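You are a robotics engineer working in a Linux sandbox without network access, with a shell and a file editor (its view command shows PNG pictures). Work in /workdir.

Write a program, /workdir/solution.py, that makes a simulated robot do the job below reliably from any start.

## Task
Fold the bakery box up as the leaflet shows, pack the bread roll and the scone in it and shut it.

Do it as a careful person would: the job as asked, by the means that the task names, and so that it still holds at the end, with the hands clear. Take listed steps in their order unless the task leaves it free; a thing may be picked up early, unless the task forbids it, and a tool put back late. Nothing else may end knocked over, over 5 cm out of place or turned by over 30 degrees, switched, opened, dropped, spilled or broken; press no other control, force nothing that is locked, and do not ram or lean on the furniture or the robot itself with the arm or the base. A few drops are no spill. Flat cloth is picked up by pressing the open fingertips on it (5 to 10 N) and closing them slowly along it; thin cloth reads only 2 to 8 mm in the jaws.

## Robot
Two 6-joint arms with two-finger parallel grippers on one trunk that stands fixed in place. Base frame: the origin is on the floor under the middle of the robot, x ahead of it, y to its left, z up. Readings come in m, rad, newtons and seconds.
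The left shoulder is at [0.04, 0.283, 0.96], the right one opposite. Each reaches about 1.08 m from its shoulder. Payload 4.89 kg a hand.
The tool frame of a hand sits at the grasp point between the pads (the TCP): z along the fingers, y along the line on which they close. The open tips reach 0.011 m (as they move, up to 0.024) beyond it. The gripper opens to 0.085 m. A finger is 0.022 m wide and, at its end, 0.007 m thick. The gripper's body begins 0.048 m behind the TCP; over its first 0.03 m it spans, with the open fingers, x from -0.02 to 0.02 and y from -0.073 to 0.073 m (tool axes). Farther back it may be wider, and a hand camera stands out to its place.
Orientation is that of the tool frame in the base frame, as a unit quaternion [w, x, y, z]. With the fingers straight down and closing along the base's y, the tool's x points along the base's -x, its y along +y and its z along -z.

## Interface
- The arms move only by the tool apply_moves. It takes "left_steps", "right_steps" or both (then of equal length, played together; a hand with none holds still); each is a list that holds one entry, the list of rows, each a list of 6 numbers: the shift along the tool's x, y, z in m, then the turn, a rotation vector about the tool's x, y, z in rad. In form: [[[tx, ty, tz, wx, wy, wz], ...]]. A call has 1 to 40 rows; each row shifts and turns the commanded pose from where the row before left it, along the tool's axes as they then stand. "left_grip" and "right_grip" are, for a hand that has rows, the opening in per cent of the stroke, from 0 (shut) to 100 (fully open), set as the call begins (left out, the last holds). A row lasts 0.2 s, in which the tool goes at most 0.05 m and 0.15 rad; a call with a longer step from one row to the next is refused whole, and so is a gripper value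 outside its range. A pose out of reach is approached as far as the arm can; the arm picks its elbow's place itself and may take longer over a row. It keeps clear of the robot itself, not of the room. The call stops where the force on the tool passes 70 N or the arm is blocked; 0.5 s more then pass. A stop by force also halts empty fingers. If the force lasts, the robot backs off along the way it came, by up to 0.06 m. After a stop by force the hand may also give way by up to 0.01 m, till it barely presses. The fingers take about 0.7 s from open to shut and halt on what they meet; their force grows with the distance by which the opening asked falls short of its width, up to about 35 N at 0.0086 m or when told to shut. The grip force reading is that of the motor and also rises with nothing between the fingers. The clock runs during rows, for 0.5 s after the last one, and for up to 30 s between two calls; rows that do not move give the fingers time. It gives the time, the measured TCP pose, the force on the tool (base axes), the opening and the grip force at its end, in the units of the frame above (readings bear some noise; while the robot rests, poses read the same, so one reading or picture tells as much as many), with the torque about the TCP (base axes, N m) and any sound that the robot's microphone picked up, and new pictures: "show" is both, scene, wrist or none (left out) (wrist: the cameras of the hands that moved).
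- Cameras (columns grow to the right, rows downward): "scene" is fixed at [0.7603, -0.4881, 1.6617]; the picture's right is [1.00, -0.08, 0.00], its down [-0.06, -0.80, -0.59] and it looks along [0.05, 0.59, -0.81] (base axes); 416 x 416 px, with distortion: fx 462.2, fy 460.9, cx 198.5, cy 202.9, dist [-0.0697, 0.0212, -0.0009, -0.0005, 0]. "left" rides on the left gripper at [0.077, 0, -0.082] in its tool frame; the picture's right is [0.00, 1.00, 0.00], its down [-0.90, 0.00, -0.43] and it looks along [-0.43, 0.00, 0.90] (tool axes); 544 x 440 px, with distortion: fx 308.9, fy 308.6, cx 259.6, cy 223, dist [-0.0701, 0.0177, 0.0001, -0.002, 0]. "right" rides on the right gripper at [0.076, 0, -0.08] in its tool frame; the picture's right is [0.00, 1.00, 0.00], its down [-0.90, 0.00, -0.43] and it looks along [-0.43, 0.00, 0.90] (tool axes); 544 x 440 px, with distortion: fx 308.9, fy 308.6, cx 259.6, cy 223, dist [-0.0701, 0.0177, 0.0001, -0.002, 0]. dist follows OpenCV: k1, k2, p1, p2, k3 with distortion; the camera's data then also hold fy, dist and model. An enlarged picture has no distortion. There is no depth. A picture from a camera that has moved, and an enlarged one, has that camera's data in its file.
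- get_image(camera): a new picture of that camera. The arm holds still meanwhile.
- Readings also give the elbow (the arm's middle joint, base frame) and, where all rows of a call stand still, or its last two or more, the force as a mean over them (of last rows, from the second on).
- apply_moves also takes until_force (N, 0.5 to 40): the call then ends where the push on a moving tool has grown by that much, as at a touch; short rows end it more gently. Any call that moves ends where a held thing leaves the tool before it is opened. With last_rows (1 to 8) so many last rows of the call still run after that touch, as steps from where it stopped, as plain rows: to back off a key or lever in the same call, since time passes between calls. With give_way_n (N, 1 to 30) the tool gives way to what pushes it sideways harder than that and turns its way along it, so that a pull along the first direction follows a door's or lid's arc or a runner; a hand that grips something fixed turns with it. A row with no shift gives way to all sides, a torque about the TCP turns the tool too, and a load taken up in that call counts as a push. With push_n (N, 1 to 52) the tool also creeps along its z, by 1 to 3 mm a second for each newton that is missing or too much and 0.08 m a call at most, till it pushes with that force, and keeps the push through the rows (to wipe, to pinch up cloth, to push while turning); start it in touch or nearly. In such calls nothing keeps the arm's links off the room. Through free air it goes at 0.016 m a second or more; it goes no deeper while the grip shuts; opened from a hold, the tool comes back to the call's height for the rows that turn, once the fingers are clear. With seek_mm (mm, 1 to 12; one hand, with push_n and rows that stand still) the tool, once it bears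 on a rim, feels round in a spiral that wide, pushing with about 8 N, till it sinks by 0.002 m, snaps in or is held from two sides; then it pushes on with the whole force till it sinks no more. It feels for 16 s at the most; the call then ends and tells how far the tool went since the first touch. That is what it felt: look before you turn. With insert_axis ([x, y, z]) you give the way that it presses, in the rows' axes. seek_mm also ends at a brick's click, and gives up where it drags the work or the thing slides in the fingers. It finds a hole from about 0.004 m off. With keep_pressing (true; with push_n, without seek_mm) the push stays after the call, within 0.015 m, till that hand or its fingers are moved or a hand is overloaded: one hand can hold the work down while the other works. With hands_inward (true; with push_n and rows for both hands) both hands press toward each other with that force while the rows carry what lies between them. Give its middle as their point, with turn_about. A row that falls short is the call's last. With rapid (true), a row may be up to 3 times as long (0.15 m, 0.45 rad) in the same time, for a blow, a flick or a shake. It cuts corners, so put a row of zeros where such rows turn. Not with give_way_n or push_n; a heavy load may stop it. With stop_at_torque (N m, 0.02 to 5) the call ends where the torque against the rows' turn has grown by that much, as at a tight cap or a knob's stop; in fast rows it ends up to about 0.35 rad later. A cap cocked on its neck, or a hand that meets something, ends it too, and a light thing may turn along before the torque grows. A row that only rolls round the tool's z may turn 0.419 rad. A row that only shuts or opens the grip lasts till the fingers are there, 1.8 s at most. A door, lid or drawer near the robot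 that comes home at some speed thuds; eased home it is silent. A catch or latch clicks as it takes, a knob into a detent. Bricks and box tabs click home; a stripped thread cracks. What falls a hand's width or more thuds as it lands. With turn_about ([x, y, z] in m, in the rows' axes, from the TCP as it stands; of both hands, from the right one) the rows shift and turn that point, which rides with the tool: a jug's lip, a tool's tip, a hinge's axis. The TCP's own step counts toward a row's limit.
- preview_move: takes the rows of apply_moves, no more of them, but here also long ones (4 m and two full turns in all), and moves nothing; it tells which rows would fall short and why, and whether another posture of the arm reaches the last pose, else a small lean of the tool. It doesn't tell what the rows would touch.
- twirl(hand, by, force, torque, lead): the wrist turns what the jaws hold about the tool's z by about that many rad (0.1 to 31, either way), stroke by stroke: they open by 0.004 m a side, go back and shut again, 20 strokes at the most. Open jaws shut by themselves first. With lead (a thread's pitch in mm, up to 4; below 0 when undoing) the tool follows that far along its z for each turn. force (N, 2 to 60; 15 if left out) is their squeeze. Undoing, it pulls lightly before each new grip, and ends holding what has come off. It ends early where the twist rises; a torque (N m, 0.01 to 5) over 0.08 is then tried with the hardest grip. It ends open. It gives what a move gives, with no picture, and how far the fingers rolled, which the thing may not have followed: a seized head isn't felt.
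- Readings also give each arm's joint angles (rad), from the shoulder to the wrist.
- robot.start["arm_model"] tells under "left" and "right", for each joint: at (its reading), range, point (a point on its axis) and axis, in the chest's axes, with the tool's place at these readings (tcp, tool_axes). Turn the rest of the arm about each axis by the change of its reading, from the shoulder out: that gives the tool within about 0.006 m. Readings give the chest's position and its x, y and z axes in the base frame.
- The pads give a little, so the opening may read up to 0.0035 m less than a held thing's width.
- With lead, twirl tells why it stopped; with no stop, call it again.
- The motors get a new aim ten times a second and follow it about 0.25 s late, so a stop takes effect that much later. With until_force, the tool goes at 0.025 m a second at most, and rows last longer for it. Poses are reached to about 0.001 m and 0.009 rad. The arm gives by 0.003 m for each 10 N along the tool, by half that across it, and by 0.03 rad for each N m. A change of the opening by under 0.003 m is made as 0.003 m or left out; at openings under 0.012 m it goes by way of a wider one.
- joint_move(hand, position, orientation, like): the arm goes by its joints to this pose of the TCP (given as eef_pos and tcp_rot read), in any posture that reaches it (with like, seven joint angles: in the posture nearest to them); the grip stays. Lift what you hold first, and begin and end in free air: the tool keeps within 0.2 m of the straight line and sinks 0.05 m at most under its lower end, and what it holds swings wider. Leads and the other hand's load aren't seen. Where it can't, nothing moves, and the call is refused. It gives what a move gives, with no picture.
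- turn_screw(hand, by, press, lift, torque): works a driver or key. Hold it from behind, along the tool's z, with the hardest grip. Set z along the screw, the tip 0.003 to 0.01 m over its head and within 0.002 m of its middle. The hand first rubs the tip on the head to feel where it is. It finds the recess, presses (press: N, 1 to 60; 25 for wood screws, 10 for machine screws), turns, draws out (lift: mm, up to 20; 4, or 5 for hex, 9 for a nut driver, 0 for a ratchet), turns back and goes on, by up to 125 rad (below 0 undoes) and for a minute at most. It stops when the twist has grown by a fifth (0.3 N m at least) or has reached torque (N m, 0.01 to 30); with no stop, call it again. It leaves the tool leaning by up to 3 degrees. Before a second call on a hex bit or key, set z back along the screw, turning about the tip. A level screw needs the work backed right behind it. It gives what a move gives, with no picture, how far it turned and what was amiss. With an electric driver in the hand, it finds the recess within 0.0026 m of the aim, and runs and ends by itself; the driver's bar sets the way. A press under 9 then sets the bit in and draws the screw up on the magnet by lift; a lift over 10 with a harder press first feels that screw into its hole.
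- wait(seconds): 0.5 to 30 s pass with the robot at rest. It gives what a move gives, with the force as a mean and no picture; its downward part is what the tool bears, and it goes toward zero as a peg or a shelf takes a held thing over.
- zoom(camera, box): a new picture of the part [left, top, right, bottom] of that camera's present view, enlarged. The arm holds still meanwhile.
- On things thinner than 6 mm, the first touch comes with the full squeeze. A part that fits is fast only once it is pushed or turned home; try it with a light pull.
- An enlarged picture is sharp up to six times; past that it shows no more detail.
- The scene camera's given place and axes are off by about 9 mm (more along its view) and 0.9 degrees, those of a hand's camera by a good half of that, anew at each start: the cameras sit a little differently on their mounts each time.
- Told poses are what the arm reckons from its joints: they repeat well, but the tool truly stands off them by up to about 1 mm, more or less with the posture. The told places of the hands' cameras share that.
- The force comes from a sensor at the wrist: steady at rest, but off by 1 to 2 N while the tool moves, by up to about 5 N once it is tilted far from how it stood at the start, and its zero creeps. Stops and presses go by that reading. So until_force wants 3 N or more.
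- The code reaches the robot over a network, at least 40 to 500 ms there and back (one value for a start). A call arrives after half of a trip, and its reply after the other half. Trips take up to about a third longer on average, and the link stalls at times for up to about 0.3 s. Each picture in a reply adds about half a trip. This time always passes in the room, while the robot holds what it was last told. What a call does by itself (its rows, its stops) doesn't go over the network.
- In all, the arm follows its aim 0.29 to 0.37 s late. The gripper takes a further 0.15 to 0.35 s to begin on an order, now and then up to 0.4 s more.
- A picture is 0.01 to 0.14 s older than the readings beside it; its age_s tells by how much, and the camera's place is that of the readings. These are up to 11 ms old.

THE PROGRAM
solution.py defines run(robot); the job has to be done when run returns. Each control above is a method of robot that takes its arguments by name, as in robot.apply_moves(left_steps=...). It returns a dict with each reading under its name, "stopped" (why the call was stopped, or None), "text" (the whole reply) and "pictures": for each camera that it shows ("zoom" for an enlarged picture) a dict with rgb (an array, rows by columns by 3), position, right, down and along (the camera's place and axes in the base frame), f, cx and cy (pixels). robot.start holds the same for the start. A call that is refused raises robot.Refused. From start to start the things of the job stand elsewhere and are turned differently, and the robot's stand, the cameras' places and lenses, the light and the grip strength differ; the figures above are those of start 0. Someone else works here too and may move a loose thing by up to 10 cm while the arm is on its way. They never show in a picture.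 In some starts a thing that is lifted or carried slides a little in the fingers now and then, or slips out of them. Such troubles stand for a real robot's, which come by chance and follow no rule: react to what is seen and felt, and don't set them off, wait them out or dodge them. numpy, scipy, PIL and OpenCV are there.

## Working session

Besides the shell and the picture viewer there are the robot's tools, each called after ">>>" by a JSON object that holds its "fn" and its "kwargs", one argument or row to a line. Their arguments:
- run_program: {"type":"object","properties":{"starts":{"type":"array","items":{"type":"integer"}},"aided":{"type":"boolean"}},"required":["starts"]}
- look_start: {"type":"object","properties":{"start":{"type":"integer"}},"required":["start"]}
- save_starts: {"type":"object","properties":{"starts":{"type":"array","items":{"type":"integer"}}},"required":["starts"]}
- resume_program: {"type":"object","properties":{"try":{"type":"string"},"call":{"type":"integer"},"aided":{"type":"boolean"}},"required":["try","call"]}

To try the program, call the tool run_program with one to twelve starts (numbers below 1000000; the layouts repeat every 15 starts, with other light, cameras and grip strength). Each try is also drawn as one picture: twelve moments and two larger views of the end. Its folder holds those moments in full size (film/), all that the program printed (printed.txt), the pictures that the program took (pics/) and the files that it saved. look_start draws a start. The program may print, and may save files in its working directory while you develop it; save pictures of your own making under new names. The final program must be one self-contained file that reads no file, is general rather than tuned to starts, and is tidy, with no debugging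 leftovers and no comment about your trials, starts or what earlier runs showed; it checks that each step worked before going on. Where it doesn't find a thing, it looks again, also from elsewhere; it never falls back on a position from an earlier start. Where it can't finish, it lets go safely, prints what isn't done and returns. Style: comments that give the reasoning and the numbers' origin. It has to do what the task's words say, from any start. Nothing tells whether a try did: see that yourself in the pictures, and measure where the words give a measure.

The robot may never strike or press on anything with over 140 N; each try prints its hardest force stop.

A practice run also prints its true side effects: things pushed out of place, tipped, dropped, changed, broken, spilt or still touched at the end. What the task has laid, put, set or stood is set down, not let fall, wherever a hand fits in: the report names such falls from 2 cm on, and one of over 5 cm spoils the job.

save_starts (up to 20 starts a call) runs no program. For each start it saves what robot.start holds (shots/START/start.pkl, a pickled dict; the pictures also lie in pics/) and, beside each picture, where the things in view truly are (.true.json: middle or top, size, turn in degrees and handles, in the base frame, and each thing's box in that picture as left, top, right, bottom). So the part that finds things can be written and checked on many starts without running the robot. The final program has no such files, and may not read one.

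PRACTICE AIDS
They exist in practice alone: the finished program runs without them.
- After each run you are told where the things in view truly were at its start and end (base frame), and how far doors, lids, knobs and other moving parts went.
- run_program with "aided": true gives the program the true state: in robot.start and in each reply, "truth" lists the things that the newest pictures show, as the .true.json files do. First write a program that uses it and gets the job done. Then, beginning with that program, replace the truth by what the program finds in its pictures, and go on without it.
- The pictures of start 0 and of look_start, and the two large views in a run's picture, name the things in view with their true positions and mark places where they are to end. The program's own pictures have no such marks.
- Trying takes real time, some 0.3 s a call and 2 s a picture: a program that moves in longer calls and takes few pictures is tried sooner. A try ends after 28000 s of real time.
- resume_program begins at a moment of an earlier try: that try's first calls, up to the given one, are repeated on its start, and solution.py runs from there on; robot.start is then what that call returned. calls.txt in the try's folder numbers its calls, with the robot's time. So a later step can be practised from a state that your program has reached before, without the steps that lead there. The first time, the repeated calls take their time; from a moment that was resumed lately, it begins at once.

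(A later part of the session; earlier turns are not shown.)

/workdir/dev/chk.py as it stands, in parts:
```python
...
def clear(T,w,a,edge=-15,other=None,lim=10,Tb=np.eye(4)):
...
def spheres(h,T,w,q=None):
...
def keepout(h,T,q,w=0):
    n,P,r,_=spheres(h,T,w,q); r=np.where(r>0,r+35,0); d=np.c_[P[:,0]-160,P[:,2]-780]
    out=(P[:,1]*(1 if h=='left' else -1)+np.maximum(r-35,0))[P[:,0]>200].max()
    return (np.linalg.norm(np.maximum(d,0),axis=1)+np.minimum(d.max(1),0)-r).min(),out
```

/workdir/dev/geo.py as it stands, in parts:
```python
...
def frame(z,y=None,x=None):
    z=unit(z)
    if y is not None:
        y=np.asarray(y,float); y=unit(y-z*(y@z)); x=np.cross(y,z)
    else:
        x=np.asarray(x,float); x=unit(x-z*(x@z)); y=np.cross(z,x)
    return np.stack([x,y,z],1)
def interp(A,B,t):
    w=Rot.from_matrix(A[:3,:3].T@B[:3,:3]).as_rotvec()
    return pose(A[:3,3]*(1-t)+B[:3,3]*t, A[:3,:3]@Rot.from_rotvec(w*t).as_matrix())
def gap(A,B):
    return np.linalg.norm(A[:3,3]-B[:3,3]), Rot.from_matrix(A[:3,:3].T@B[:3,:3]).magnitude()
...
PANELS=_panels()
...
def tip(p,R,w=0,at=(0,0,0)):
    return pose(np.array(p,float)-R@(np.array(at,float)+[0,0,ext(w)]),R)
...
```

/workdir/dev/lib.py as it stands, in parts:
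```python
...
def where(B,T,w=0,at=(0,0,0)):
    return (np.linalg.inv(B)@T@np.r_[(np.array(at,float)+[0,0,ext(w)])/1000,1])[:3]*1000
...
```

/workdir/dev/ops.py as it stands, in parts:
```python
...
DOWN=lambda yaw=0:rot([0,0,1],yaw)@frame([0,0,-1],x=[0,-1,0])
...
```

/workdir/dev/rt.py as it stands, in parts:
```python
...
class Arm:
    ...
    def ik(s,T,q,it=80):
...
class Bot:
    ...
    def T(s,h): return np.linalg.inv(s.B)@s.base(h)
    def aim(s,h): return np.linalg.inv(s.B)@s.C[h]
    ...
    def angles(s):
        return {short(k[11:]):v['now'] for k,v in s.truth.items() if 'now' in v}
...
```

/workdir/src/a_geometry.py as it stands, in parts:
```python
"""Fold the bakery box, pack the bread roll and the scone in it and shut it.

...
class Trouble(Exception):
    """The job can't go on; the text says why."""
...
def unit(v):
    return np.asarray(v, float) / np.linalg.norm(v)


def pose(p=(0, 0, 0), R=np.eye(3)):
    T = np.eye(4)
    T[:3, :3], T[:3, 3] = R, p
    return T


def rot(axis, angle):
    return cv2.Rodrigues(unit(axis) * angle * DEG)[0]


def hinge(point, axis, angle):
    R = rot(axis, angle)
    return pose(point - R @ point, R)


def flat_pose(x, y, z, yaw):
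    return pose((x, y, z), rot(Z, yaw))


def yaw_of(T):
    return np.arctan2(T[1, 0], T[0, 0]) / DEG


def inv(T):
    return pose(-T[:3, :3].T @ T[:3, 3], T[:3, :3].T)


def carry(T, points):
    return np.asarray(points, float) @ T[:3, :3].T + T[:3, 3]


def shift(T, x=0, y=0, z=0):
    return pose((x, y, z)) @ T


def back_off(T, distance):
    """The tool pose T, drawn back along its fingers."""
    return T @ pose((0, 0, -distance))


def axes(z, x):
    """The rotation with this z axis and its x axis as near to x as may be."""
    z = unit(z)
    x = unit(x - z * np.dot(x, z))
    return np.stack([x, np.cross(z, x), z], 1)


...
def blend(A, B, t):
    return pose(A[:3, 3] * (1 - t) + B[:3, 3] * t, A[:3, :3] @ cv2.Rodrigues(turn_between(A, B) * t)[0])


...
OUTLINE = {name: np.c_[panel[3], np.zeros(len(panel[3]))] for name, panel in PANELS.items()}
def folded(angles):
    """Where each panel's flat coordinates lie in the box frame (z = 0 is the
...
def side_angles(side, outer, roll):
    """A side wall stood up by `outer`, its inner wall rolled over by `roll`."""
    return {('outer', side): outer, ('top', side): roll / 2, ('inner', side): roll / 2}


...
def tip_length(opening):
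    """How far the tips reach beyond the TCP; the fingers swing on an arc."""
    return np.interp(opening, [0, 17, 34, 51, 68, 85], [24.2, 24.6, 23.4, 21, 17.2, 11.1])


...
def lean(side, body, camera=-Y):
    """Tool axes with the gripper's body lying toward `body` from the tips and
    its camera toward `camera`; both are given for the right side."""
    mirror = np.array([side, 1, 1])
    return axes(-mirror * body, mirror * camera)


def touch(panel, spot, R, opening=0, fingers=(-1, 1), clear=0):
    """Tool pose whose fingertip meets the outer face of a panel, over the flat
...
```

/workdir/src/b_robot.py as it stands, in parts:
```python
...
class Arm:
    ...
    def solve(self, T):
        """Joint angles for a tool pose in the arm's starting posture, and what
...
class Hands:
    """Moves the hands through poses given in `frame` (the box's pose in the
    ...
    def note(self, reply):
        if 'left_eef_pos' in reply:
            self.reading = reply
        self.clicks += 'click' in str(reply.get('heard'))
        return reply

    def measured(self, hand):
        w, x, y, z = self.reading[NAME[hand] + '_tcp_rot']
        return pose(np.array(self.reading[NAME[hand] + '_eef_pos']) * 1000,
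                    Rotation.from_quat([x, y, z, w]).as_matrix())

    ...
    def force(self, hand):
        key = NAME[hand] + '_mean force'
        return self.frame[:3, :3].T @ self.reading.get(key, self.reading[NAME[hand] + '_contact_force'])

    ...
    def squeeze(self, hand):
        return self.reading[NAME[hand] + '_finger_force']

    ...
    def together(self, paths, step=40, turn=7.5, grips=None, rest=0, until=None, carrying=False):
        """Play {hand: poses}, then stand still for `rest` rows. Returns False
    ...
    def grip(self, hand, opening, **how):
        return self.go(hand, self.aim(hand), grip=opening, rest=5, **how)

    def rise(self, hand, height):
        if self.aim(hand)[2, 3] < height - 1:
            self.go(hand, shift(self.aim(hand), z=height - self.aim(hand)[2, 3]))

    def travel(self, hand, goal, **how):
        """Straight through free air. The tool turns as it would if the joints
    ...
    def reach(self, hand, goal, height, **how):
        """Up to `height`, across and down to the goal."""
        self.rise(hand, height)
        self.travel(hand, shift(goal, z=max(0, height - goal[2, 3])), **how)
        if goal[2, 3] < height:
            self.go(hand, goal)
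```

```bash
cd /workdir; cat > src/c_vision.py <<'E'


# ----------------------------------------------------------------------- seeing

CAMERA = pose((77, 0, -82), axes((-0.43, 0, 0.9), Y))  # a hand's camera in its tool frame, as specified


def eye(target, distance, heading, slant):
    """Tool pose whose camera sees `target` from `distance`, along a line that is
    `slant` off the vertical toward `heading`. The fingers hide the lower third
    of the picture, so the target is put 8 degrees above its middle."""
    sight = rot(Z, heading) @ rot(Y, -slant) @ -Z
    return pose(target - distance * sight, rot(Z, heading) @ rot(Y, -slant - 8) @ axes(-Z, Y)) @ inv(CAMERA)


class View:
    """A picture from a hand's camera. Colours are taken as logs of ratios, so
    that the light's strength drops out and its cast only shifts them. In
    `warm` (red/blue) card and floor lie about 0.45 below the table's wood; in
    `red` (red/green) a baked crust lies above everything else."""

    def __init__(self, picture, opening, mount):
        self.told = pose(np.array(picture['position']) * 1000, axes(picture['along'], np.array(picture['right'])))
        self.mount = mount
        self.K = np.array([[picture['f'], 0, picture['cx']], [0, picture['fy'], picture['cy']], [0, 0, 1]])
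        self.dist = np.array(picture['dist'], float)
        r, g, b = cv2.split(np.log(cv2.GaussianBlur(picture['rgb'].astype(np.float32), (0, 0), 0.7) + 4))
        self.warm, self.red, self.light = r - b, r - g, (r + g + b) / 3
        self.seen = np.ones_like(r)
        self.seen[[0, 1, -2, -1]] = self.seen[:, [0, 1, -2, -1]] = 0
        end = tip_length(opening)
        for side in (-1, 1):  # blank out the fingers, with a margin for the mount's error
            inner, outer = side * opening / 2, side * (opening / 2 + 13)
            for part in ([(x, y, z) for x in (-11, 11) for y in (inner, outer) for z in (end, end - 40)],
                         [(x, y, end - z) for x in (-20, 20) for y, z in ((inner, 38), (outer, 34), (inner / 2, 62),
                                                                          (side * 70, 48), (side * 70, 62))]):
                hull = cv2.convexHull(self.pixels(carry(inv(CAMERA), part)).astype(np.int32))
                cv2.fillConvexPoly(self.seen, hull, 0)
                cv2.polylines(self.seen, [hull], True, 0, 24)
        self.seen[-14:] = 0  # the palm
        warm = self.warm[(self.seen > 0) & (self.light > 3.5)]
        self.wood = np.median(warm[warm > np.percentile(warm, 93) - 0.2])

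    @property
    def camera(self):
        return self.told @ self.mount

    def pixels(self, points):
        """Pixels of points given in the camera's frame."""
        x, y = np.moveaxis(np.clip(points[..., :2] / np.maximum(points[..., 2:], 1), -1.6, 1.6), -1, 0)
        k1, k2, p1, p2, k3 = self.dist
        r2 = x * x + y * y
        gain = 1 + r2 * (k1 + r2 * (k2 + r2 * k3))
        x, y = x * gain + 2 * p1 * x * y + p2 * (r2 + 2 * x * x), y * gain + p1 * (r2 + 2 * y * y) + 2 * p2 * x * y
        return np.stack([self.K[0, 0] * x + self.K[0, 2], self.K[1, 1] * y + self.K[1, 2]], -1)

    def project(self, points):
        return self.pixels(carry(inv(self.camera), points))

    def on_level(self, points, z):
        """Where points appear to lie on the level z."""
        origin = self.camera[:3, 3]
        return origin + (points - origin) * (z - origin[2]) / (points[..., 2:] - origin[2])

    def is_card(self):
        """+1 where it's paler than wood, -1 on wood, 0 where nothing is seen."""
        return np.clip((self.wood - 0.22 - self.warm) / 0.1, -1, 1) * self.seen


def sample(image, pixels):
    pixels = np.float32(pixels)
    return cv2.remap(image, pixels[..., 0], pixels[..., 1], cv2.INTER_LINEAR)


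def level_grid(centre, half, cell):
    """Points of a level square, as rows of rising y and columns of rising x."""
    steps = np.arange(-round(half / cell), round(half / cell) + 1) * cell
    x, y = np.meshgrid(steps, steps)
    return np.stack([x, y, 0 * x], -1) + centre


def search_card(views, angles, guess, reach, turns):
    """Coarse search, within `reach` of the pose `guess` and for these turns of
    it, for card just inside the box's silhouette and wood just outside it.
    Returns a score (1 for a whole silhouette) and the pose."""
    cell, half = 4, 320
    centre, place = guess[:3, 3], folded(angles)
    maps = [sample(view.is_card(), view.project(level_grid(centre, half + reach, cell))) for view in views]
    best = (-1, guess)
    for turn in turns:
        box, score = guess @ pose(R=rot(Z, turn)), 0
        for view, seen in zip(views, maps):
            mask = np.zeros((2 * half // cell + 1,) * 2, np.float32)
            for name, outline in OUTLINE.items():
                corners = view.on_level(carry(box @ place[name], outline), centre[2]) - centre
                cv2.fillPoly(mask, [np.int32((corners[:, :2] + half) / cell * 8)], 1, shift=3)
            band = mask - cv2.GaussianBlur(mask, (0, 0), 12 / cell)
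            score = score + cv2.matchTemplate(seen, band / np.abs(band).sum(), cv2.TM_CCORR) / len(views)
        _, peak, _, at = cv2.minMaxLoc(score)
        if peak > best[0]:
            best = (peak, shift(box, *(np.array(at) - round(reach / cell)) * cell))
    return best


def rim_points(spacing=5):
    """Points along each panel's outline, and the outline's direction there."""
    points = {}
    for name, outline in OUTLINE.items():
        rows = []
        for a, b in zip(outline, np.roll(outline, -1, 0)):
            count = int(np.linalg.norm(b - a) / spacing)
            rows += [(a + (b - a) * (k + 0.5) / count, unit(b - a)) for k in range(count)]
        if rows:
            points[name] = np.array(rows).transpose(1, 0, 2)
    return points


RIM = rim_points()


def rim(box, angles, ahead=0):
    place = folded(angles)
    return np.concatenate([carry(box @ place[name], points + ahead * along) for name, (points, along) in RIM.items()])


def silhouette(view, box, angles):
    """Which rim points the view has on the box's silhouette, their pixels and
    their outward normals."""
    place, mask = folded(angles), np.zeros(view.seen.shape, np.uint8)
    for name, outline in OUTLINE.items():
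        cv2.fillPoly(mask, [np.int32(view.project(carry(box @ place[name], outline)) * 8)], 255, cv2.LINE_AA, 3)
    pixels = view.project(rim(box, angles))
    normals = (view.project(rim(box, angles, 1)) - pixels)[:, ::-1] * (1, -1)
    normals /= np.linalg.norm(normals, axis=1, keepdims=True) + 1e-9
    probes = pixels[:, None] + np.array([-3, 3])[:, None] * normals[:, None]
    covered = sample(mask, probes) > 127
    normals[covered[:, 1]] *= -1
    index = np.flatnonzero((covered[:, 0] != covered[:, 1]) & (sample(view.seen, probes).min(1) > 0.99))
    return index, pixels[index], normals[index]


def find_steps(view, pixels, normals, span):
    """Along each normal, how far off the clearest step from pale to wood lies,
    and whether there is one."""
    offsets = np.arange(-span - 1.5, span + 1.6, 0.5)
    probes = pixels[:, None] + offsets[:, None] * normals[:, None]
    warm = sample(view.warm, probes)
    step = (warm[:, 6:] - warm[:, :-6]) * (sample(view.seen, probes)[:, 3:-3] > 0.99)
    offsets = offsets[3:-3]
    best = (step * (1 - 0.5 * (offsets / span) ** 2)).argmax(1)
    peak = step[np.arange(len(best)), best]
    weight = np.maximum(step - 0.6 * peak[:, None], 1e-9) * (np.abs(offsets - offsets[best, None]) < 2.1)
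    return weight @ offsets / weight.sum(1), peak > 0.12


def fit(views, model, scales, spans=(9, 5, 3, 3)):
    """Adjust the parameters of `model`, which gives (box pose, crease angles)
    and may set the cameras' mounts, till the silhouette lies on the pictures'
    edges. The parameters start at 0 and are expected within about `scales`.
    Returns the model's result and the number of points that then fit."""
    x = np.zeros(len(scales))
    for span in spans:
        matches = []
        for view in views:
            index, pixels, normals = silhouette(view, *model(x))
            if len(index):
                offsets, found = find_steps(view, pixels, normals, span)
                matches.append((view, index[found], normals[found], (pixels + offsets[:, None] * normals)[found]))

        def misses(x):
            points = rim(*model(x))
            return np.concatenate([x / scales] + [((view.project(points[index]) - edge) * normals).sum(1)
                                                  for view, index, normals, edge in matches])

        x = least_squares(misses, x, x_scale=scales, loss='cauchy', f_scale=span / 4, max_nfev=12).x
    fitting = np.sum(np.abs(misses(x)[len(x):]) < 1)
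    return model(x), fitting
E
cat > dev/tv.py <<'E'
import sys,glob,json,time,pickle
exec(''.join(open('/workdir/src/'+f).read() for f in ('a_geometry.py','b_robot.py','c_vision.py')))
np.set_printoptions(precision=2,suppress=True,linewidth=200)
def load(f,opening=85):
    c=json.load(open(f.replace('.png','.json'))); c['rgb']=cv2.imread(f)[:,:,::-1].copy(); v=View(c,opening,np.eye(4)); v.rgb=c['rgb']; return v
def truth(s):
    for f in glob.glob(f'/workdir/shots/{s%15}/pics/*.true.json'):
        for t in json.load(open(f))['things']:
            if t['name']=='bakery box': return flat_pose(t['centre'][0]*1000,t['centre'][1]*1000,740,t['yaw'])
def overlay(v,box,angles,k=1):
    im=v.rgb[:,:,::-1].copy(); im[v.seen<1]=im[v.seen<1]//2+np.uint8([60,0,0]); im=cv2.resize(im,None,fx=k,fy=k)
    i,p,n=silhouette(v,box,angles)
    for q in p: cv2.circle(im,tuple(np.int32(((q+0.5)*k-0.5)*8)),6,(0,0,255),-1,cv2.LINE_AA,3)
    return im
def mont(ims,cols,out='/workdir/pics/m.png'):
    ims=list(ims)+[0*ims[0]]*(-len(ims)%cols); cv2.imwrite(out,np.vstack([np.hstack(ims[i:i+cols]) for i in range(0,len(ims),cols)]))
E
cat > /tmp/a.py <<'E'
exec(open('/workdir/dev/tv.py').read())
ims=[]
for s in range(8):
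    V=[load(f) for f in sorted(glob.glob(f'/workdir/runs/035_start{s}/pics/00[34]_*.png'))]; t=time.time()
    R=[search_card(V[:1],{},flat_pose(700,0,z,0),300,range(0,360,6)) for z in range(680,830,30)]
    sc,B=max(R,key=lambda r:r[0]); T=truth(s); t1=time.time()-t
    o=''
    for v in V:
        (B2,_),n=fit([v],lambda x:(B@flat_pose(*x),{}),np.array([20,20,30,5.]))
        E=inv(T)@B2; o+=' | %s %.1f n%d'%(E[:3,3],yaw_of(E),n); ims.append(overlay(v,B2,{}))
    print(s,np.array([r[0] for r in R]),'%.1f %.1f'%(t1,time.time()-t-t1),o)
mont(ims[:8],4)
E
python3 /tmp/a.py
```

```text
0 [0.31 0.48 0.49 0.28 0.17] 0.9 0.1  | [-2.88  5.7  -3.92] 0.1 n163 | [  1.67  -5.18 -12.61] 0.2 n64
1 [0.3  0.44 0.66 0.31 0.21] 0.9 0.1  | [-1.37  1.14  5.07] 0.6 n202 | [ 4.03 -4.24 -5.37] 0.4 n162
2 [0.26 0.42 0.5  0.25 0.19] 0.9 0.1  | [-2.17 -6.32 -0.09] -1.0 n195 | [ 0.97 -3.39  6.1 ] -0.3 n147
3 [0.31 0.42 0.45 0.28 0.2 ] 0.9 0.1  | [-0.28  3.77 -3.56] 0.1 n188 | [ 9.77 -2.22  2.77] 0.2 n199
4 [0.29 0.45 0.65 0.29 0.19] 0.9 0.1  | [-5.35 -1.91  3.86] 0.5 n186 | [-4.42 -3.37  9.37] 1.0 n49
5 [0.25 0.44 0.55 0.28 0.2 ] 0.8 0.1  | [-0.58  0.08 -1.05] -0.3 n174 | [ 1.02 -3.89 11.56] -0.7 n127
6 [0.27 0.39 0.59 0.36 0.23] 0.9 0.1  | [ 0.04  2.5  11.06] 0.3 n179 | [ 4.94 -5.63 12.65] 1.0 n191
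7 [0.33 0.35 0.51 0.33 0.23] 0.9 0.1  | [-7.36 -0.92  6.77] 0.6 n159 | [ 5.55 -5.16 12.02] 0.2 n70
```

View /workdir/pics/m.png

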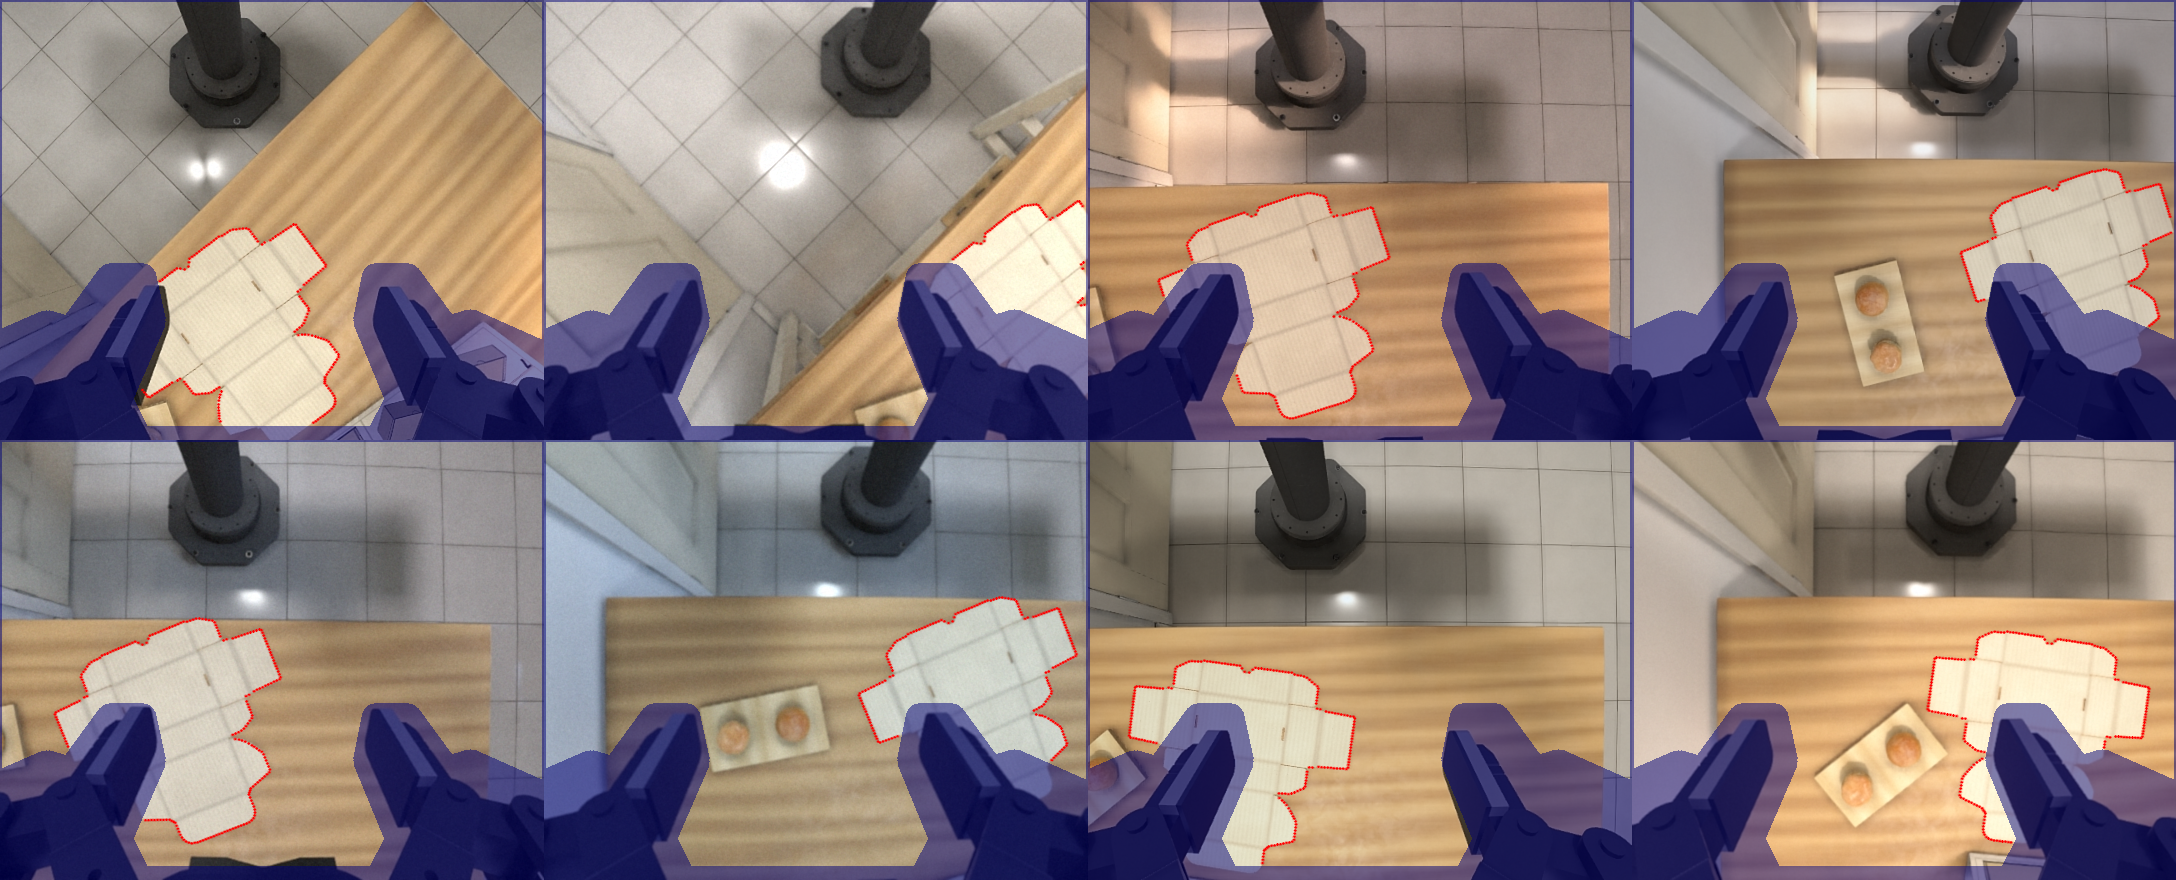

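```bash
cd /workdir; cat >> src/c_vision.py <<'E'


def find_edge(view, centre):
    """The table's edge that faces the robot, near `centre` on its top, as a
    pose with X along it to the right and Y into the table; None if too little
    of it shows. The camera has to be over the table, lest it see the apron."""
    grid = level_grid(centre, 450, 3)
    pixels = view.project(grid)
    seen = cv2.erode(sample(view.seen, pixels), np.ones((7, 7))) > 0.99
    slope = np.stack(np.gradient(cv2.GaussianBlur(-sample(view.is_card(), pixels), (0, 0), 1))[::-1], -1)
    steep = seen & (np.linalg.norm(slope, axis=2) > 0.2)
    points, slope = grid[steep][:, :2] - centre[:2], slope[steep]
    best = (0, 0, 0)
    for angle in np.arange(-75, 75):  # each step onto wood votes for the lines through it
        normal = rot(Z, angle)[:2, 0]
        votes, bounds = np.histogram(points @ normal, np.arange(-450, 60, 6), weights=slope @ normal)
        best = max(best, (votes.max(), angle, bounds[votes.argmax()] + 3))
    edge = pose(centre, rot(Z, best[1] - 90)) @ pose(best[2] * Y)
    along = np.arange(-450, 450, 4.0)
    for span in (8, 3):
        line = carry(edge, along[:, None] * X)
        pixels = view.project(line)
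        across = view.project(line + edge[:3, 1]) - pixels
        scale = np.linalg.norm(across, axis=1)
        offsets, found = find_steps(view, pixels, across / scale[:, None], span)
        if found.sum() < 30:
            return None
        offsets = (offsets / scale)[found]
        line_fit = least_squares(lambda p: p[0] + p[1] * along[found] / 300 - offsets, [0, 0], loss='cauchy')
        edge = edge @ flat_pose(0, line_fit.x[0], 0, line_fit.x[1] / 300 / DEG)
    return edge if np.sum(np.abs(line_fit.fun) < 1.5) >= 30 else None


def table_ends(views, edge):
    """How far the wood is seen to reach to the left and right along the edge."""
    along = np.arange(-1200, 1200, 10.0)
    strip = carry(edge, np.stack(np.broadcast_arrays(along[:, None], np.arange(20, 200, 10.0), 0), -1))
    wood = np.max([(sample(view.is_card(), view.project(strip)) < -0.5).mean(1) for view in views], 0)
    reached = np.r_[0, along[wood > 0.5]]
    return reached.min(), reached.max()


def find_pastries(view, centre, reach):
    """(score, place) of the round patches of crust within `reach` of `centre`,
    best first, as they appear on that point's level. The pastries are 50 to
    60 mm across, redder than the wood and than what lies round them."""
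    cell = 2
    grid = level_grid(centre, reach + 44, cell)
    pixels = view.project(grid)
    red, seen = sample(view.red, pixels), sample(view.seen, pixels)
    radius = np.linalg.norm(level_grid(0, 44, cell), axis=2)

    def mean(inner, outer):
        ring = np.float32((radius >= inner) & (radius <= outer))
        share = cv2.filter2D(seen, -1, ring / ring.sum(), borderType=cv2.BORDER_CONSTANT)
        return cv2.filter2D(red * seen, -1, ring / ring.sum()) / np.maximum(share, 0.01), share

    (crust, crust_seen), (around, around_seen) = mean(0, 22), mean(31, 40)
    wood = np.median(view.red[view.is_card() < -0.5])
    score = (crust - around) * (crust > wood + 0.03) * (crust_seen > 0.9) * (around_seen > 0.5)
    score[np.linalg.norm(grid - centre, axis=2) > reach] = 0
    found = []
    while score.max() > 0.05:
        place = grid[np.unravel_index(score.argmax(), score.shape)]
        found.append((score.max(), place))
        score[np.linalg.norm(grid - place, axis=2) < 45] = 0
    return found
E
cat > src/d_poses.py <<'E'


# ------------------------------------------------------- where the fingers go
# The leans were chosen with the gripper's outline so that nothing but a
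# fingertip meets the card. A negative height is a press: the arm gives by
# 1 mm for about 2.5 N.

OVERHANG = 25  # while the body is folded, the table's edge lies this far in front of the box's middle
UPRIGHT = {'front': 85, 'back': 83}  # where the walls come to rest after their first bend
LID_UP = {'back': 90, 'lid': 0}      # the lid, while it is held

# A shut hand pushes a panel round. Per crease angle: the spot on the panel,
# where the gripper's body lies from there and where its camera does.
PUSHES = {
    'back': [(45, (45, 91), (0.71, 0.48, 0.5), (0, -0.7, 0.7)),
             (65, (45, 93), (0.71, 0.46, 0.52), (0, -0.9, 0.4)),
             (90, (45, 93), (0.68, 0.4, 0.6), -Y),
             (120, (45, 93), (0.62, 0.35, 0.7), -Y),
             (146, (45, 93), (0.66, 0.25, 0.7), -Y)],
    'front': [(0, (40, -90), (0, -0.55, 0.83), X),
              (45, (40, -90), (0.05, -0.55, 0.83), X),
              (90, (45, -93), (0.25, -0.4, 0.88), X),
              (146, (48, -93), (0.45, -0.2, 0.87), X)],
    'front ear': [(0, (108, -66), (0.3, -0.28, 0.91), -Y),
                  (160, (108, -66), (0.35, -0.2, 0.91), -Y)],
    'back ear': [(0, (108, 66), (0.56, -0.2, 0.8), -Y),
                 (90, (108, 66), (0.56, -0.2, 0.8), -Y),
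                 (160, (108, 66), (0.42, -0.3, 0.85), -Y)],
    'wing': [(0, (104, 163), (0.8, -0.1, 0.59), -Y),
             (90, (104, 163), (0.8, -0.25, 0.55), -Y),
             (165, (104, 163), (0.6, -0.6, 0.53), -Y)]}


def rocked(angle):
    """The blank, tipped forward over the table's edge."""
    return hinge(-OVERHANG * Y, X, angle)


def push(hand, kind, angle, others={}, rock=0, clear=0):
    """The shut fingers against a panel that stands at `angle`."""
    keys = np.array([np.hstack(key) for key in PUSHES[kind]])
    key = np.array([np.interp(angle + rock, keys[:, 0], column) for column in keys.T])
    name = kind if kind in PANELS else (kind, hand)
    panel = rocked(rock) @ folded({**others, name: angle})[name]
    return touch(panel, (hand * key[1], key[2]), lean(hand, key[3:6], key[6:9]), clear=clear)


def tilted(hand, outward=0, forward=0, camera=-Y):
    """Tool axes that lean to the hand's own side and toward the front wall."""
    return lean(hand, (np.tan(outward * DEG), -np.tan(forward * DEG), 1), camera)


def clamp(height, rock=0):
    """The right hand's tips on the floor, one each side of the table's edge,
    62 mm apart: turning them about the edge rocks the blank."""
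    return rocked(rock) @ tip((20, -10, CARD + height), tilted(RIGHT, 20, camera=-X), 62, -11 * X)


def pin(x, y, forward, opening, height):
    """The right hand's tips, side by side, holding the floor down."""
    return tip((x, y, CARD + height), tilted(RIGHT, 0, forward), opening, 11 * X)


def straddle(hand, height):
    """The tips, 30 mm apart, holding the box down either side of a side crease."""
    return tip((hand * 78.3, -5, CARD + height), tilted(hand, 0, 5.7), 30, 11 * X)


def under_side(hand, angle, y, outward, forward):
    """The shut fingers under a side panel's front corner, which overhangs the
    table. It rides on their flank, 33 mm above the tips."""
    return tip((hand * (74.5 + 111.3 * np.cos(angle * DEG)), y, 111.3 * np.sin(angle * DEG) - 33),
               tilted(hand, outward, forward))


def behind_side(hand, outer, roll, radius, outward, opening):
    """One fingertip against the inner wall, `radius` from its crease."""
    panel = folded(side_angles(hand, outer, roll))['inner', hand]
    return touch(panel, (hand * (INNER_X + radius), 0), tilted(hand, outward), opening, fingers=(hand,))


def around_side(hand, roll, outward):
    """Pose and opening with one pad on the rolled-over inner wall, 41 mm from
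    its crease, and the other 1 mm off the outer wall."""
    spot = carry(folded(side_angles(hand, 90, roll))['inner', hand], (hand * (INNER_X + 41), 0, -CARD / 2))
    opening = (82.45 - hand * spot[0]) / np.cos(outward * DEG)
    return tip(spot, tilted(hand, outward), opening, hand * opening / 2 * Y), opening


def along_panel(hand, name, y, angles, opening):
    """The fingers either side of the lid or flap, in its plane, from its far end."""
    panel = folded({**LID_UP, **angles})[name]
    return tip(carry(panel, (hand * 25, y, 0)), axes(-panel[:3, 1], hand * X), opening)


def on_rim(hand, height):
    """The tips, 50 mm apart, on a side wall's top. Leaning out by 28 degrees
    keeps the gripper out of the flap's way."""
    return tip((hand * 76.5, -10, 58 + height), tilted(hand, 28, camera=X), 50, -11 * X)


TUCK_OPENING = 30


def tucking(hand, forward):
    """Axes of the hand that shuts the lid, and the sign of its front finger."""
    R = tilted(hand, 0, forward, X)
    return R, -np.sign(R[1, 1])


def wiping(hand, y, z):
    R, front = tucking(hand, 0)
    return tip((hand * 20, y, z), R, TUCK_OPENING, front * (TUCK_OPENING / 2 + 3.5) * Y)


def on_flap(hand, lid, flap, radius, forward):
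    """The front finger on the flap's outer face, `radius` from its crease."""
    R, front = tucking(hand, forward)
    panel = folded({**LID_UP, 'lid': lid, 'flap': flap})['flap']
    return touch(panel, (hand * 20, FLAP_Y + radius), R, TUCK_OPENING, fingers=(front,))


def on_lid(hand, lid, forward):
    """The back finger on the lid, 25 mm from the flap's crease."""
    R, front = tucking(hand, forward)
    spot = carry(folded({**LID_UP, 'lid': lid})['lid'], (hand * 20, FLAP_Y - 25, -CARD / 2))
    return tip(spot, R, TUCK_OPENING, -front * TUCK_OPENING / 2 * Y)


# The poses of each stage that ask most of the arms; a place on the table is
# chosen for the box by them.
BODY_REACH = [(LEFT, back_off(push(LEFT, 'back', 0, rock=45, clear=20), 110)),
              (LEFT, shift(push(LEFT, 'front', 0), 0, -32, -28)), (RIGHT, clamp(-5, 45))]
LID_REACH = []
for _hand in NAME:
    BODY_REACH += [(_hand, back_off(push(_hand, 'back ear', 0, UPRIGHT, clear=12), 70)),
                   (_hand, back_off(push(_hand, 'front ear', 0, UPRIGHT, clear=12), 70)),
                   (_hand, shift(under_side(_hand, 0, -44, 35, 8), _hand * 30))]
    LID_REACH += [(_hand, shift(push(_hand, 'wing', 0, LID_UP, clear=12), _hand * 40)),
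                  (_hand, shift(along_panel(_hand, 'lid', LID_Y + 155, {}, 0), y=35))]
E
cat > src/e_job.py <<'E'


# ---------------------------------------------------------------------- the job

class Job:
    def __init__(self, robot):
        self.hands = Hands(robot)
        self.mounts = {hand: np.eye(4) for hand in NAME}  # true camera poses against the told ones
        self.angles = {}     # the creases, as last seen or expected
        self.edge = None     # the table's front edge
        self.walls = []      # planes that the arms keep behind
        self.pastries = []   # where those that aren't packed were last seen
        self.table_felt = False

    @property
    def box(self):
        return self.hands.frame

    def strain(self, hand, T):
        return self.hands.arm[hand].strain(T, self.walls)

    # ------------------------------------------------------------------ looking

    def picture(self, hand):
        reply = self.hands.note(self.hands.robot.get_image(camera=NAME[hand]))
        return View(reply['pictures'][NAME[hand]], self.hands.opening(hand), self.mounts[hand])

    def look(self, hand, target, distance, headings, slants=(0, 10, 20, 30, 45), height=220):
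        """A picture of a point of the base frame, from the first of these
        directions that the arm takes comfortably."""
        poses = [eye(target, distance, heading, slant) for slant in slants for heading in headings]
        best = min(range(len(poses)), key=lambda i: self.strain(hand, poses[i]) + 0.5 * i / len(poses))
        self.hands.reach(hand, inv(self.box) @ poses[best], height, grip=85)
        self.hands.grip(hand, 85)
        return self.picture(hand)

    def look_at_box(self, hand, distance=340, turn=0, slants=(8, 18, 30), aim=(0, 30, 0)):
        self.park(-hand)
        heading = yaw_of(self.box) + 90 + turn
        return self.look(hand, carry(self.box, aim), distance, (heading, heading + hand * 30), slants)

    def park(self, hand):
        """Out of the way, beside the box and above the open lid's wings."""
        x, y, z = self.box[:3, 3]
        spot = pose((np.clip(x - 80, 440, 540), np.clip(y - hand * 340, -400, 480), z + 250), axes(-Z, -X))
        if gap(spot, self.hands.told[hand])[0] > 60:
            self.hands.reach(hand, inv(self.box) @ spot, 220, grip=85)

    def survey(self):
        """Find the blank, the table and the pastries."""
        hands = self.hands
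        # The hands start some 0.3 m above the work; from 0.15 m higher a camera takes in half the table.
        level = np.mean([hands.told[hand][2, 3] for hand in NAME]) - 280
        for ahead in (650, 800, 500):
            hands.frame = flat_pose(ahead, 0, level, 0)
            views = [self.look(hand, np.array([ahead, -hand * 230, level]), 500, (0,), (10, 20, 30), 350)
                     for hand in NAME]
            score, box = max((search_card([view], {}, shift(hands.frame, z=z), 400, range(0, 360, 6))
                              for view in views for z in range(-100, 101, 25)), key=lambda found: found[0])
            if score > 0.33:
                break
        else:
            raise Trouble('the blank is nowhere to be seen')
        (hands.frame, _), _ = fit(views, lambda x: (box @ flat_pose(*x), {}), np.array([20, 20, 30, 5]))
        self.find_table(views)
        self.find_both_pastries(views)

    def find_table(self, views):
        for slant in (5, 0, 15):
            self.park(LEFT)
            view = self.look(RIGHT, self.box[:3, 3], 400, (0, 30, -30, 60), (slant, slant + 8))
            self.locate(view, shift_only=False)
            self.edge = find_edge(view, self.box[:3, 3])
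            if self.edge is not None and carry(inv(self.edge), view.camera[:3, 3])[1] > 0:
                break
        else:
            raise Trouble('the table\'s edge is not to be seen')
        # A wall may stand at either end of the table, unless the robot itself is there.
        for side, end in zip((LEFT, RIGHT), table_ends(views + [view], self.edge)):
            normal = side * self.edge[:3, 0]
            offset = normal @ carry(self.edge, end * X)
            if offset > normal @ self.hands.arm[side].points[0] + 100:
                self.walls.append((normal, offset))

    def find_both_pastries(self, views):
        """Their rough places; the table is searched till two have shown."""
        middle = carry(inv(self.edge), self.box[:3, 3])[0]
        spots = [(RIGHT, 330, 220), (LEFT, -330, 220), (RIGHT, 200, 380), (LEFT, -200, 380)]
        for hand, along, depth in spots:
            target = carry(self.edge, (middle + along, depth, 30))
            self.park(-hand)
            view = self.look(hand, target, 420, (yaw_of(self.edge) + 90, 0), (10, 25, 35, 45))
            for _, place in find_pastries(view, target, 330):
                on_table = 20 < carry(inv(self.edge), place)[1] < 500
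                if on_table and all(np.linalg.norm(place - known) > 45 for known in self.pastries):
                    self.pastries.append(place)
            if len(self.pastries) >= 2:
                del self.pastries[2:]
                return
        raise Trouble('the two pastries are not to be seen')

    def locate(self, view, shift_only=True):
        """Take the box's pose from a view of it."""
        _, box = search_card([view], self.angles, self.box, 130, range(-30, 31, 5))
        scales = np.array([10, 10, 1e-3 if self.table_felt else 15, 3])
        (self.hands.frame, _), count = fit([view], lambda x: (box @ flat_pose(*x), self.angles), scales)
        return count

    def calibrate(self):
        """The cameras sit some 5 mm and 0.5 degrees off their told poses, which is 10 mm on
        the table. Views of the flat blank from three sides only agree once that is undone."""
        views = {}
        for hand in (LEFT, RIGHT):
            views[hand] = []
            for turn, distance in ((-65, 400), (65, 400), (0, 330)):
                views[hand].append(self.look_at_box(hand, distance, turn, (5, 15), (0, 70, 0)))
        self.locate(views[RIGHT][-1])
        box = self.box

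        def model(x):
            for hand, error in zip(NAME, x[3:].reshape(2, 6)):
                self.mounts[hand][:] = pose(error[:3], cv2.Rodrigues(error[3:] * DEG)[0])
            return box @ flat_pose(x[0], x[1], 0, x[2]), {}

        scales = np.array([15, 15, 2] + [5, 5, 5, 0.6, 0.6, 0.6] * 2)
        (self.hands.frame, _), _ = fit(views[LEFT] + views[RIGHT], model, scales, (16, 9, 5, 3, 3))
        edge = find_edge(views[RIGHT][-1], self.box[:3, 3])
        if edge is not None:
            self.edge = edge

    def check(self, what, hand=RIGHT):
        self.locate(self.look_at_box(hand))

    # ----------------------------------------------------------- moving the box

    def room(self, box):
        """How far the card keeps from the pastries' board, whose corners lie 75 mm from them."""
        points = rim(box, self.angles)[:, None, :2]
        return np.linalg.norm(points - np.array(self.pastries)[:, :2], axis=2).min() - 75

    def choose_place(self, poses, depths):
        """The place, square to the edge and one of these depths behind it, where
        the arms take the given poses best."""
        here = carry(inv(self.edge), self.box[:3, 3])[0]

        def cost(place):
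            box = self.edge @ pose(place)
            return (sum(self.strain(hand, box @ T) for hand, T in poses) + max(0, 1 - self.room(box) / 40) ** 2
                    + np.linalg.norm(box[:3, 3] - self.box[:3, 3]) / 2000)

        return min(((here + along, depth, 0) for along in range(-240, 241, 30) for depth in depths), key=cost)

    def drag_path(self, goal):
        """Poses of the box on its way to the goal: by way of a point that keeps it off
        the board, and without swinging it further back, where the leaflet stands."""
        def depth(box):
            return carry(inv(self.edge), rim(box, self.angles))[:, 1].max()

        room, limit = min(15, self.room(self.box), self.room(goal)), max(depth(self.box), depth(goal))

        def cost(via):
            way = [blend(A, B, t) for A, B in ((self.box, via), (via, goal)) for t in np.linspace(0, 1, 8)]
            return (max(room - self.room(box) for box in way) + max(depth(box) - limit for box in way) / 2
                    + (gap(self.box, via)[0] + gap(via, goal)[0] + gap(via, blend(self.box, goal, 0.5))[1]) / 50)

        vias = [pose(blend(self.box, goal, moved)[:3, 3] + aside * self.edge[:3, 0],
                     blend(self.box, goal, turned)[:3, :3])
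                for moved in (0.5, 0, 1) for turned in (0.5, 0, 1) for aside in (0, -50, 50)]
        return [min(vias, key=cost), goal]

    def drag(self, goal):
        """Two fingertips press on the floor with about 15 N, which holds better
        on card than card does on the table, and slide the box."""
        hands, flat = self.hands, not self.angles
        opening, spot = (76, 10 * Y) if flat else (56, -8 * Y)
        path = self.drag_path(goal)
        grips = [tip(spot + CARD * Z, rot(Z, turn) @ DOWN, opening) for turn in ((0, 180) if flat else (0,))]
        press = min(grips, key=lambda T: sum(self.strain(RIGHT, box @ T) for box in [self.box] + path))
        hands.reach(RIGHT, shift(press, z=90), 150, grip=opening)
        if not self.table_felt:
            self.feel_table(press)
        press = shift(press, z=-6)
        hands.go(RIGHT, shift(press, z=12), step=25)
        hands.go(RIGHT, press, step=5, rest=1)
        hands.go(RIGHT, *[inv(self.box) @ box @ press for box in path], step=10, turn=2.3, rest=1)
        hands.frame = goal
        hands.go(RIGHT, shift(press, z=20), step=10)

    def feel_down(self, hand, start, depth):
        """Lower the hand till it touches. Returns the tool's pose at which the touch begins."""
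        hands = self.hands
        hands.go(hand, start, step=25, rest=3)
        free = hands.force(hand)[2]
        if hands.go(hand, shift(start, z=-depth), step=2.5, until=3):
            return None
        hands.go(hand, shift(hands.aim(hand), z=-1), rest=3)
        return shift(hands.at(hand), z=(hands.force(hand)[2] - free) / 30)

    def feel_table(self, press):
        touched = self.feel_down(RIGHT, shift(press, z=25), 55)
        if touched is None:
            raise Trouble('the table is not where it was seen')
        error = touched[2, 3] - press[2, 3]
        self.hands.frame, self.edge = shift(self.box, z=error), shift(self.edge, z=error)
        self.table_felt = True

    def bring_to(self, place, slack, turn):
        """Drag the box till it lies at `place` of the edge's frame, within
        `slack` (along the edge and across it) and `turn`. The tips slip by
        about a twentieth of the way, so it takes a second go as a rule."""
        for _ in range(6):
            goal = self.edge @ pose(place)
            off = inv(goal) @ self.box
            if np.all(np.abs(off[:2, 3]) < slack) and abs(yaw_of(off)) < turn:
                return
            self.drag(blend(self.box, goal, min(1, 100 / abs(yaw_of(off)))))
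            self.check('drag')
        raise Trouble('the box does not slide to where it is wanted')

    def set_up(self):
        place = self.choose_place(BODY_REACH, [OVERHANG])
        goal = self.edge @ pose(place)
        self.bring_to(place, (25, 20), 6) if gap(self.box, goal)[0] > 40 else self.drag(goal)
        self.calibrate()
        self.bring_to((carry(inv(self.edge), goal[:3, 3])[0], OVERHANG, 0), (15, 2.5), 1.2)

    # -------------------------------------------------------- folding the body

    def swing(self, hand, kind, *angles, others={}):
        for start, end in zip(angles, angles[1:]):
            steps = np.linspace(start, end, 2 + int(abs(end - start) / 7))
            self.hands.go(hand, *[push(hand, kind, angle, others) for angle in steps], step=10, rest=2)

    def press(self, hand, where, depth, opening, height=110):
        """Bring the tips over where(0) and press them down by `depth`."""
        self.hands.reach(hand, where(20), height, grip=opening)
        self.hands.go(hand, where(5), where(-depth), step=6, rest=1)

    def back_wall(self):
        """The back wall lies on the table, out of a finger's reach. The right hand
        rocks the blank over the edge, the left goes in behind the wall and keeps
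        it up while the floor is laid down again."""
        hands = self.hands
        entry = push(LEFT, 'back', 0, rock=45, clear=20)
        hands.reach(LEFT, back_off(entry, 110), 0, grip=0)
        self.press(RIGHT, clamp, 5, 62)
        hands.go(RIGHT, *[clamp(-5, rock) for rock in np.linspace(0, 45, 12)], step=4, rest=2)
        hands.go(LEFT, entry, push(LEFT, 'back', 0, rock=45, clear=9), step=20, rest=2)
        rocks = np.linspace(45, 0, 13)
        hands.together({RIGHT: [clamp(rock / 15 - 8, rock) for rock in rocks],
                        LEFT: [push(LEFT, 'back', 70 * (1 - rock / 45), rock=rock) for rock in rocks]}, rest=2)
        # The clamp is in the wall's way from 85 degrees on. A first set lets the
        # wall stand while the right hand changes to a flatter hold.
        self.swing(LEFT, 'back', 70, 82)
        hands.wait(5)
        self.swing(LEFT, 'back', 82, 55)
        hands.go(LEFT, push(LEFT, 'back', 45, clear=14))
        hands.go(RIGHT, clamp(30))
        self.press(RIGHT, lambda height: pin(0, -3, 45, 68, height), 9, 68, 0)
        self.swing(LEFT, 'back', 55, 90, 153)
        hands.wait(12)
        self.swing(LEFT, 'back', 153, 80)
        self.angles.update(back=83, lid=-16)
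        hands.go(LEFT, shift(hands.aim(LEFT), -100, 10, 40))
        hands.go(RIGHT, pin(0, -3, 45, 68, 15))

    def front_wall(self):
        """The front wall overhangs the table, so a finger gets under it."""
        hands = self.hands
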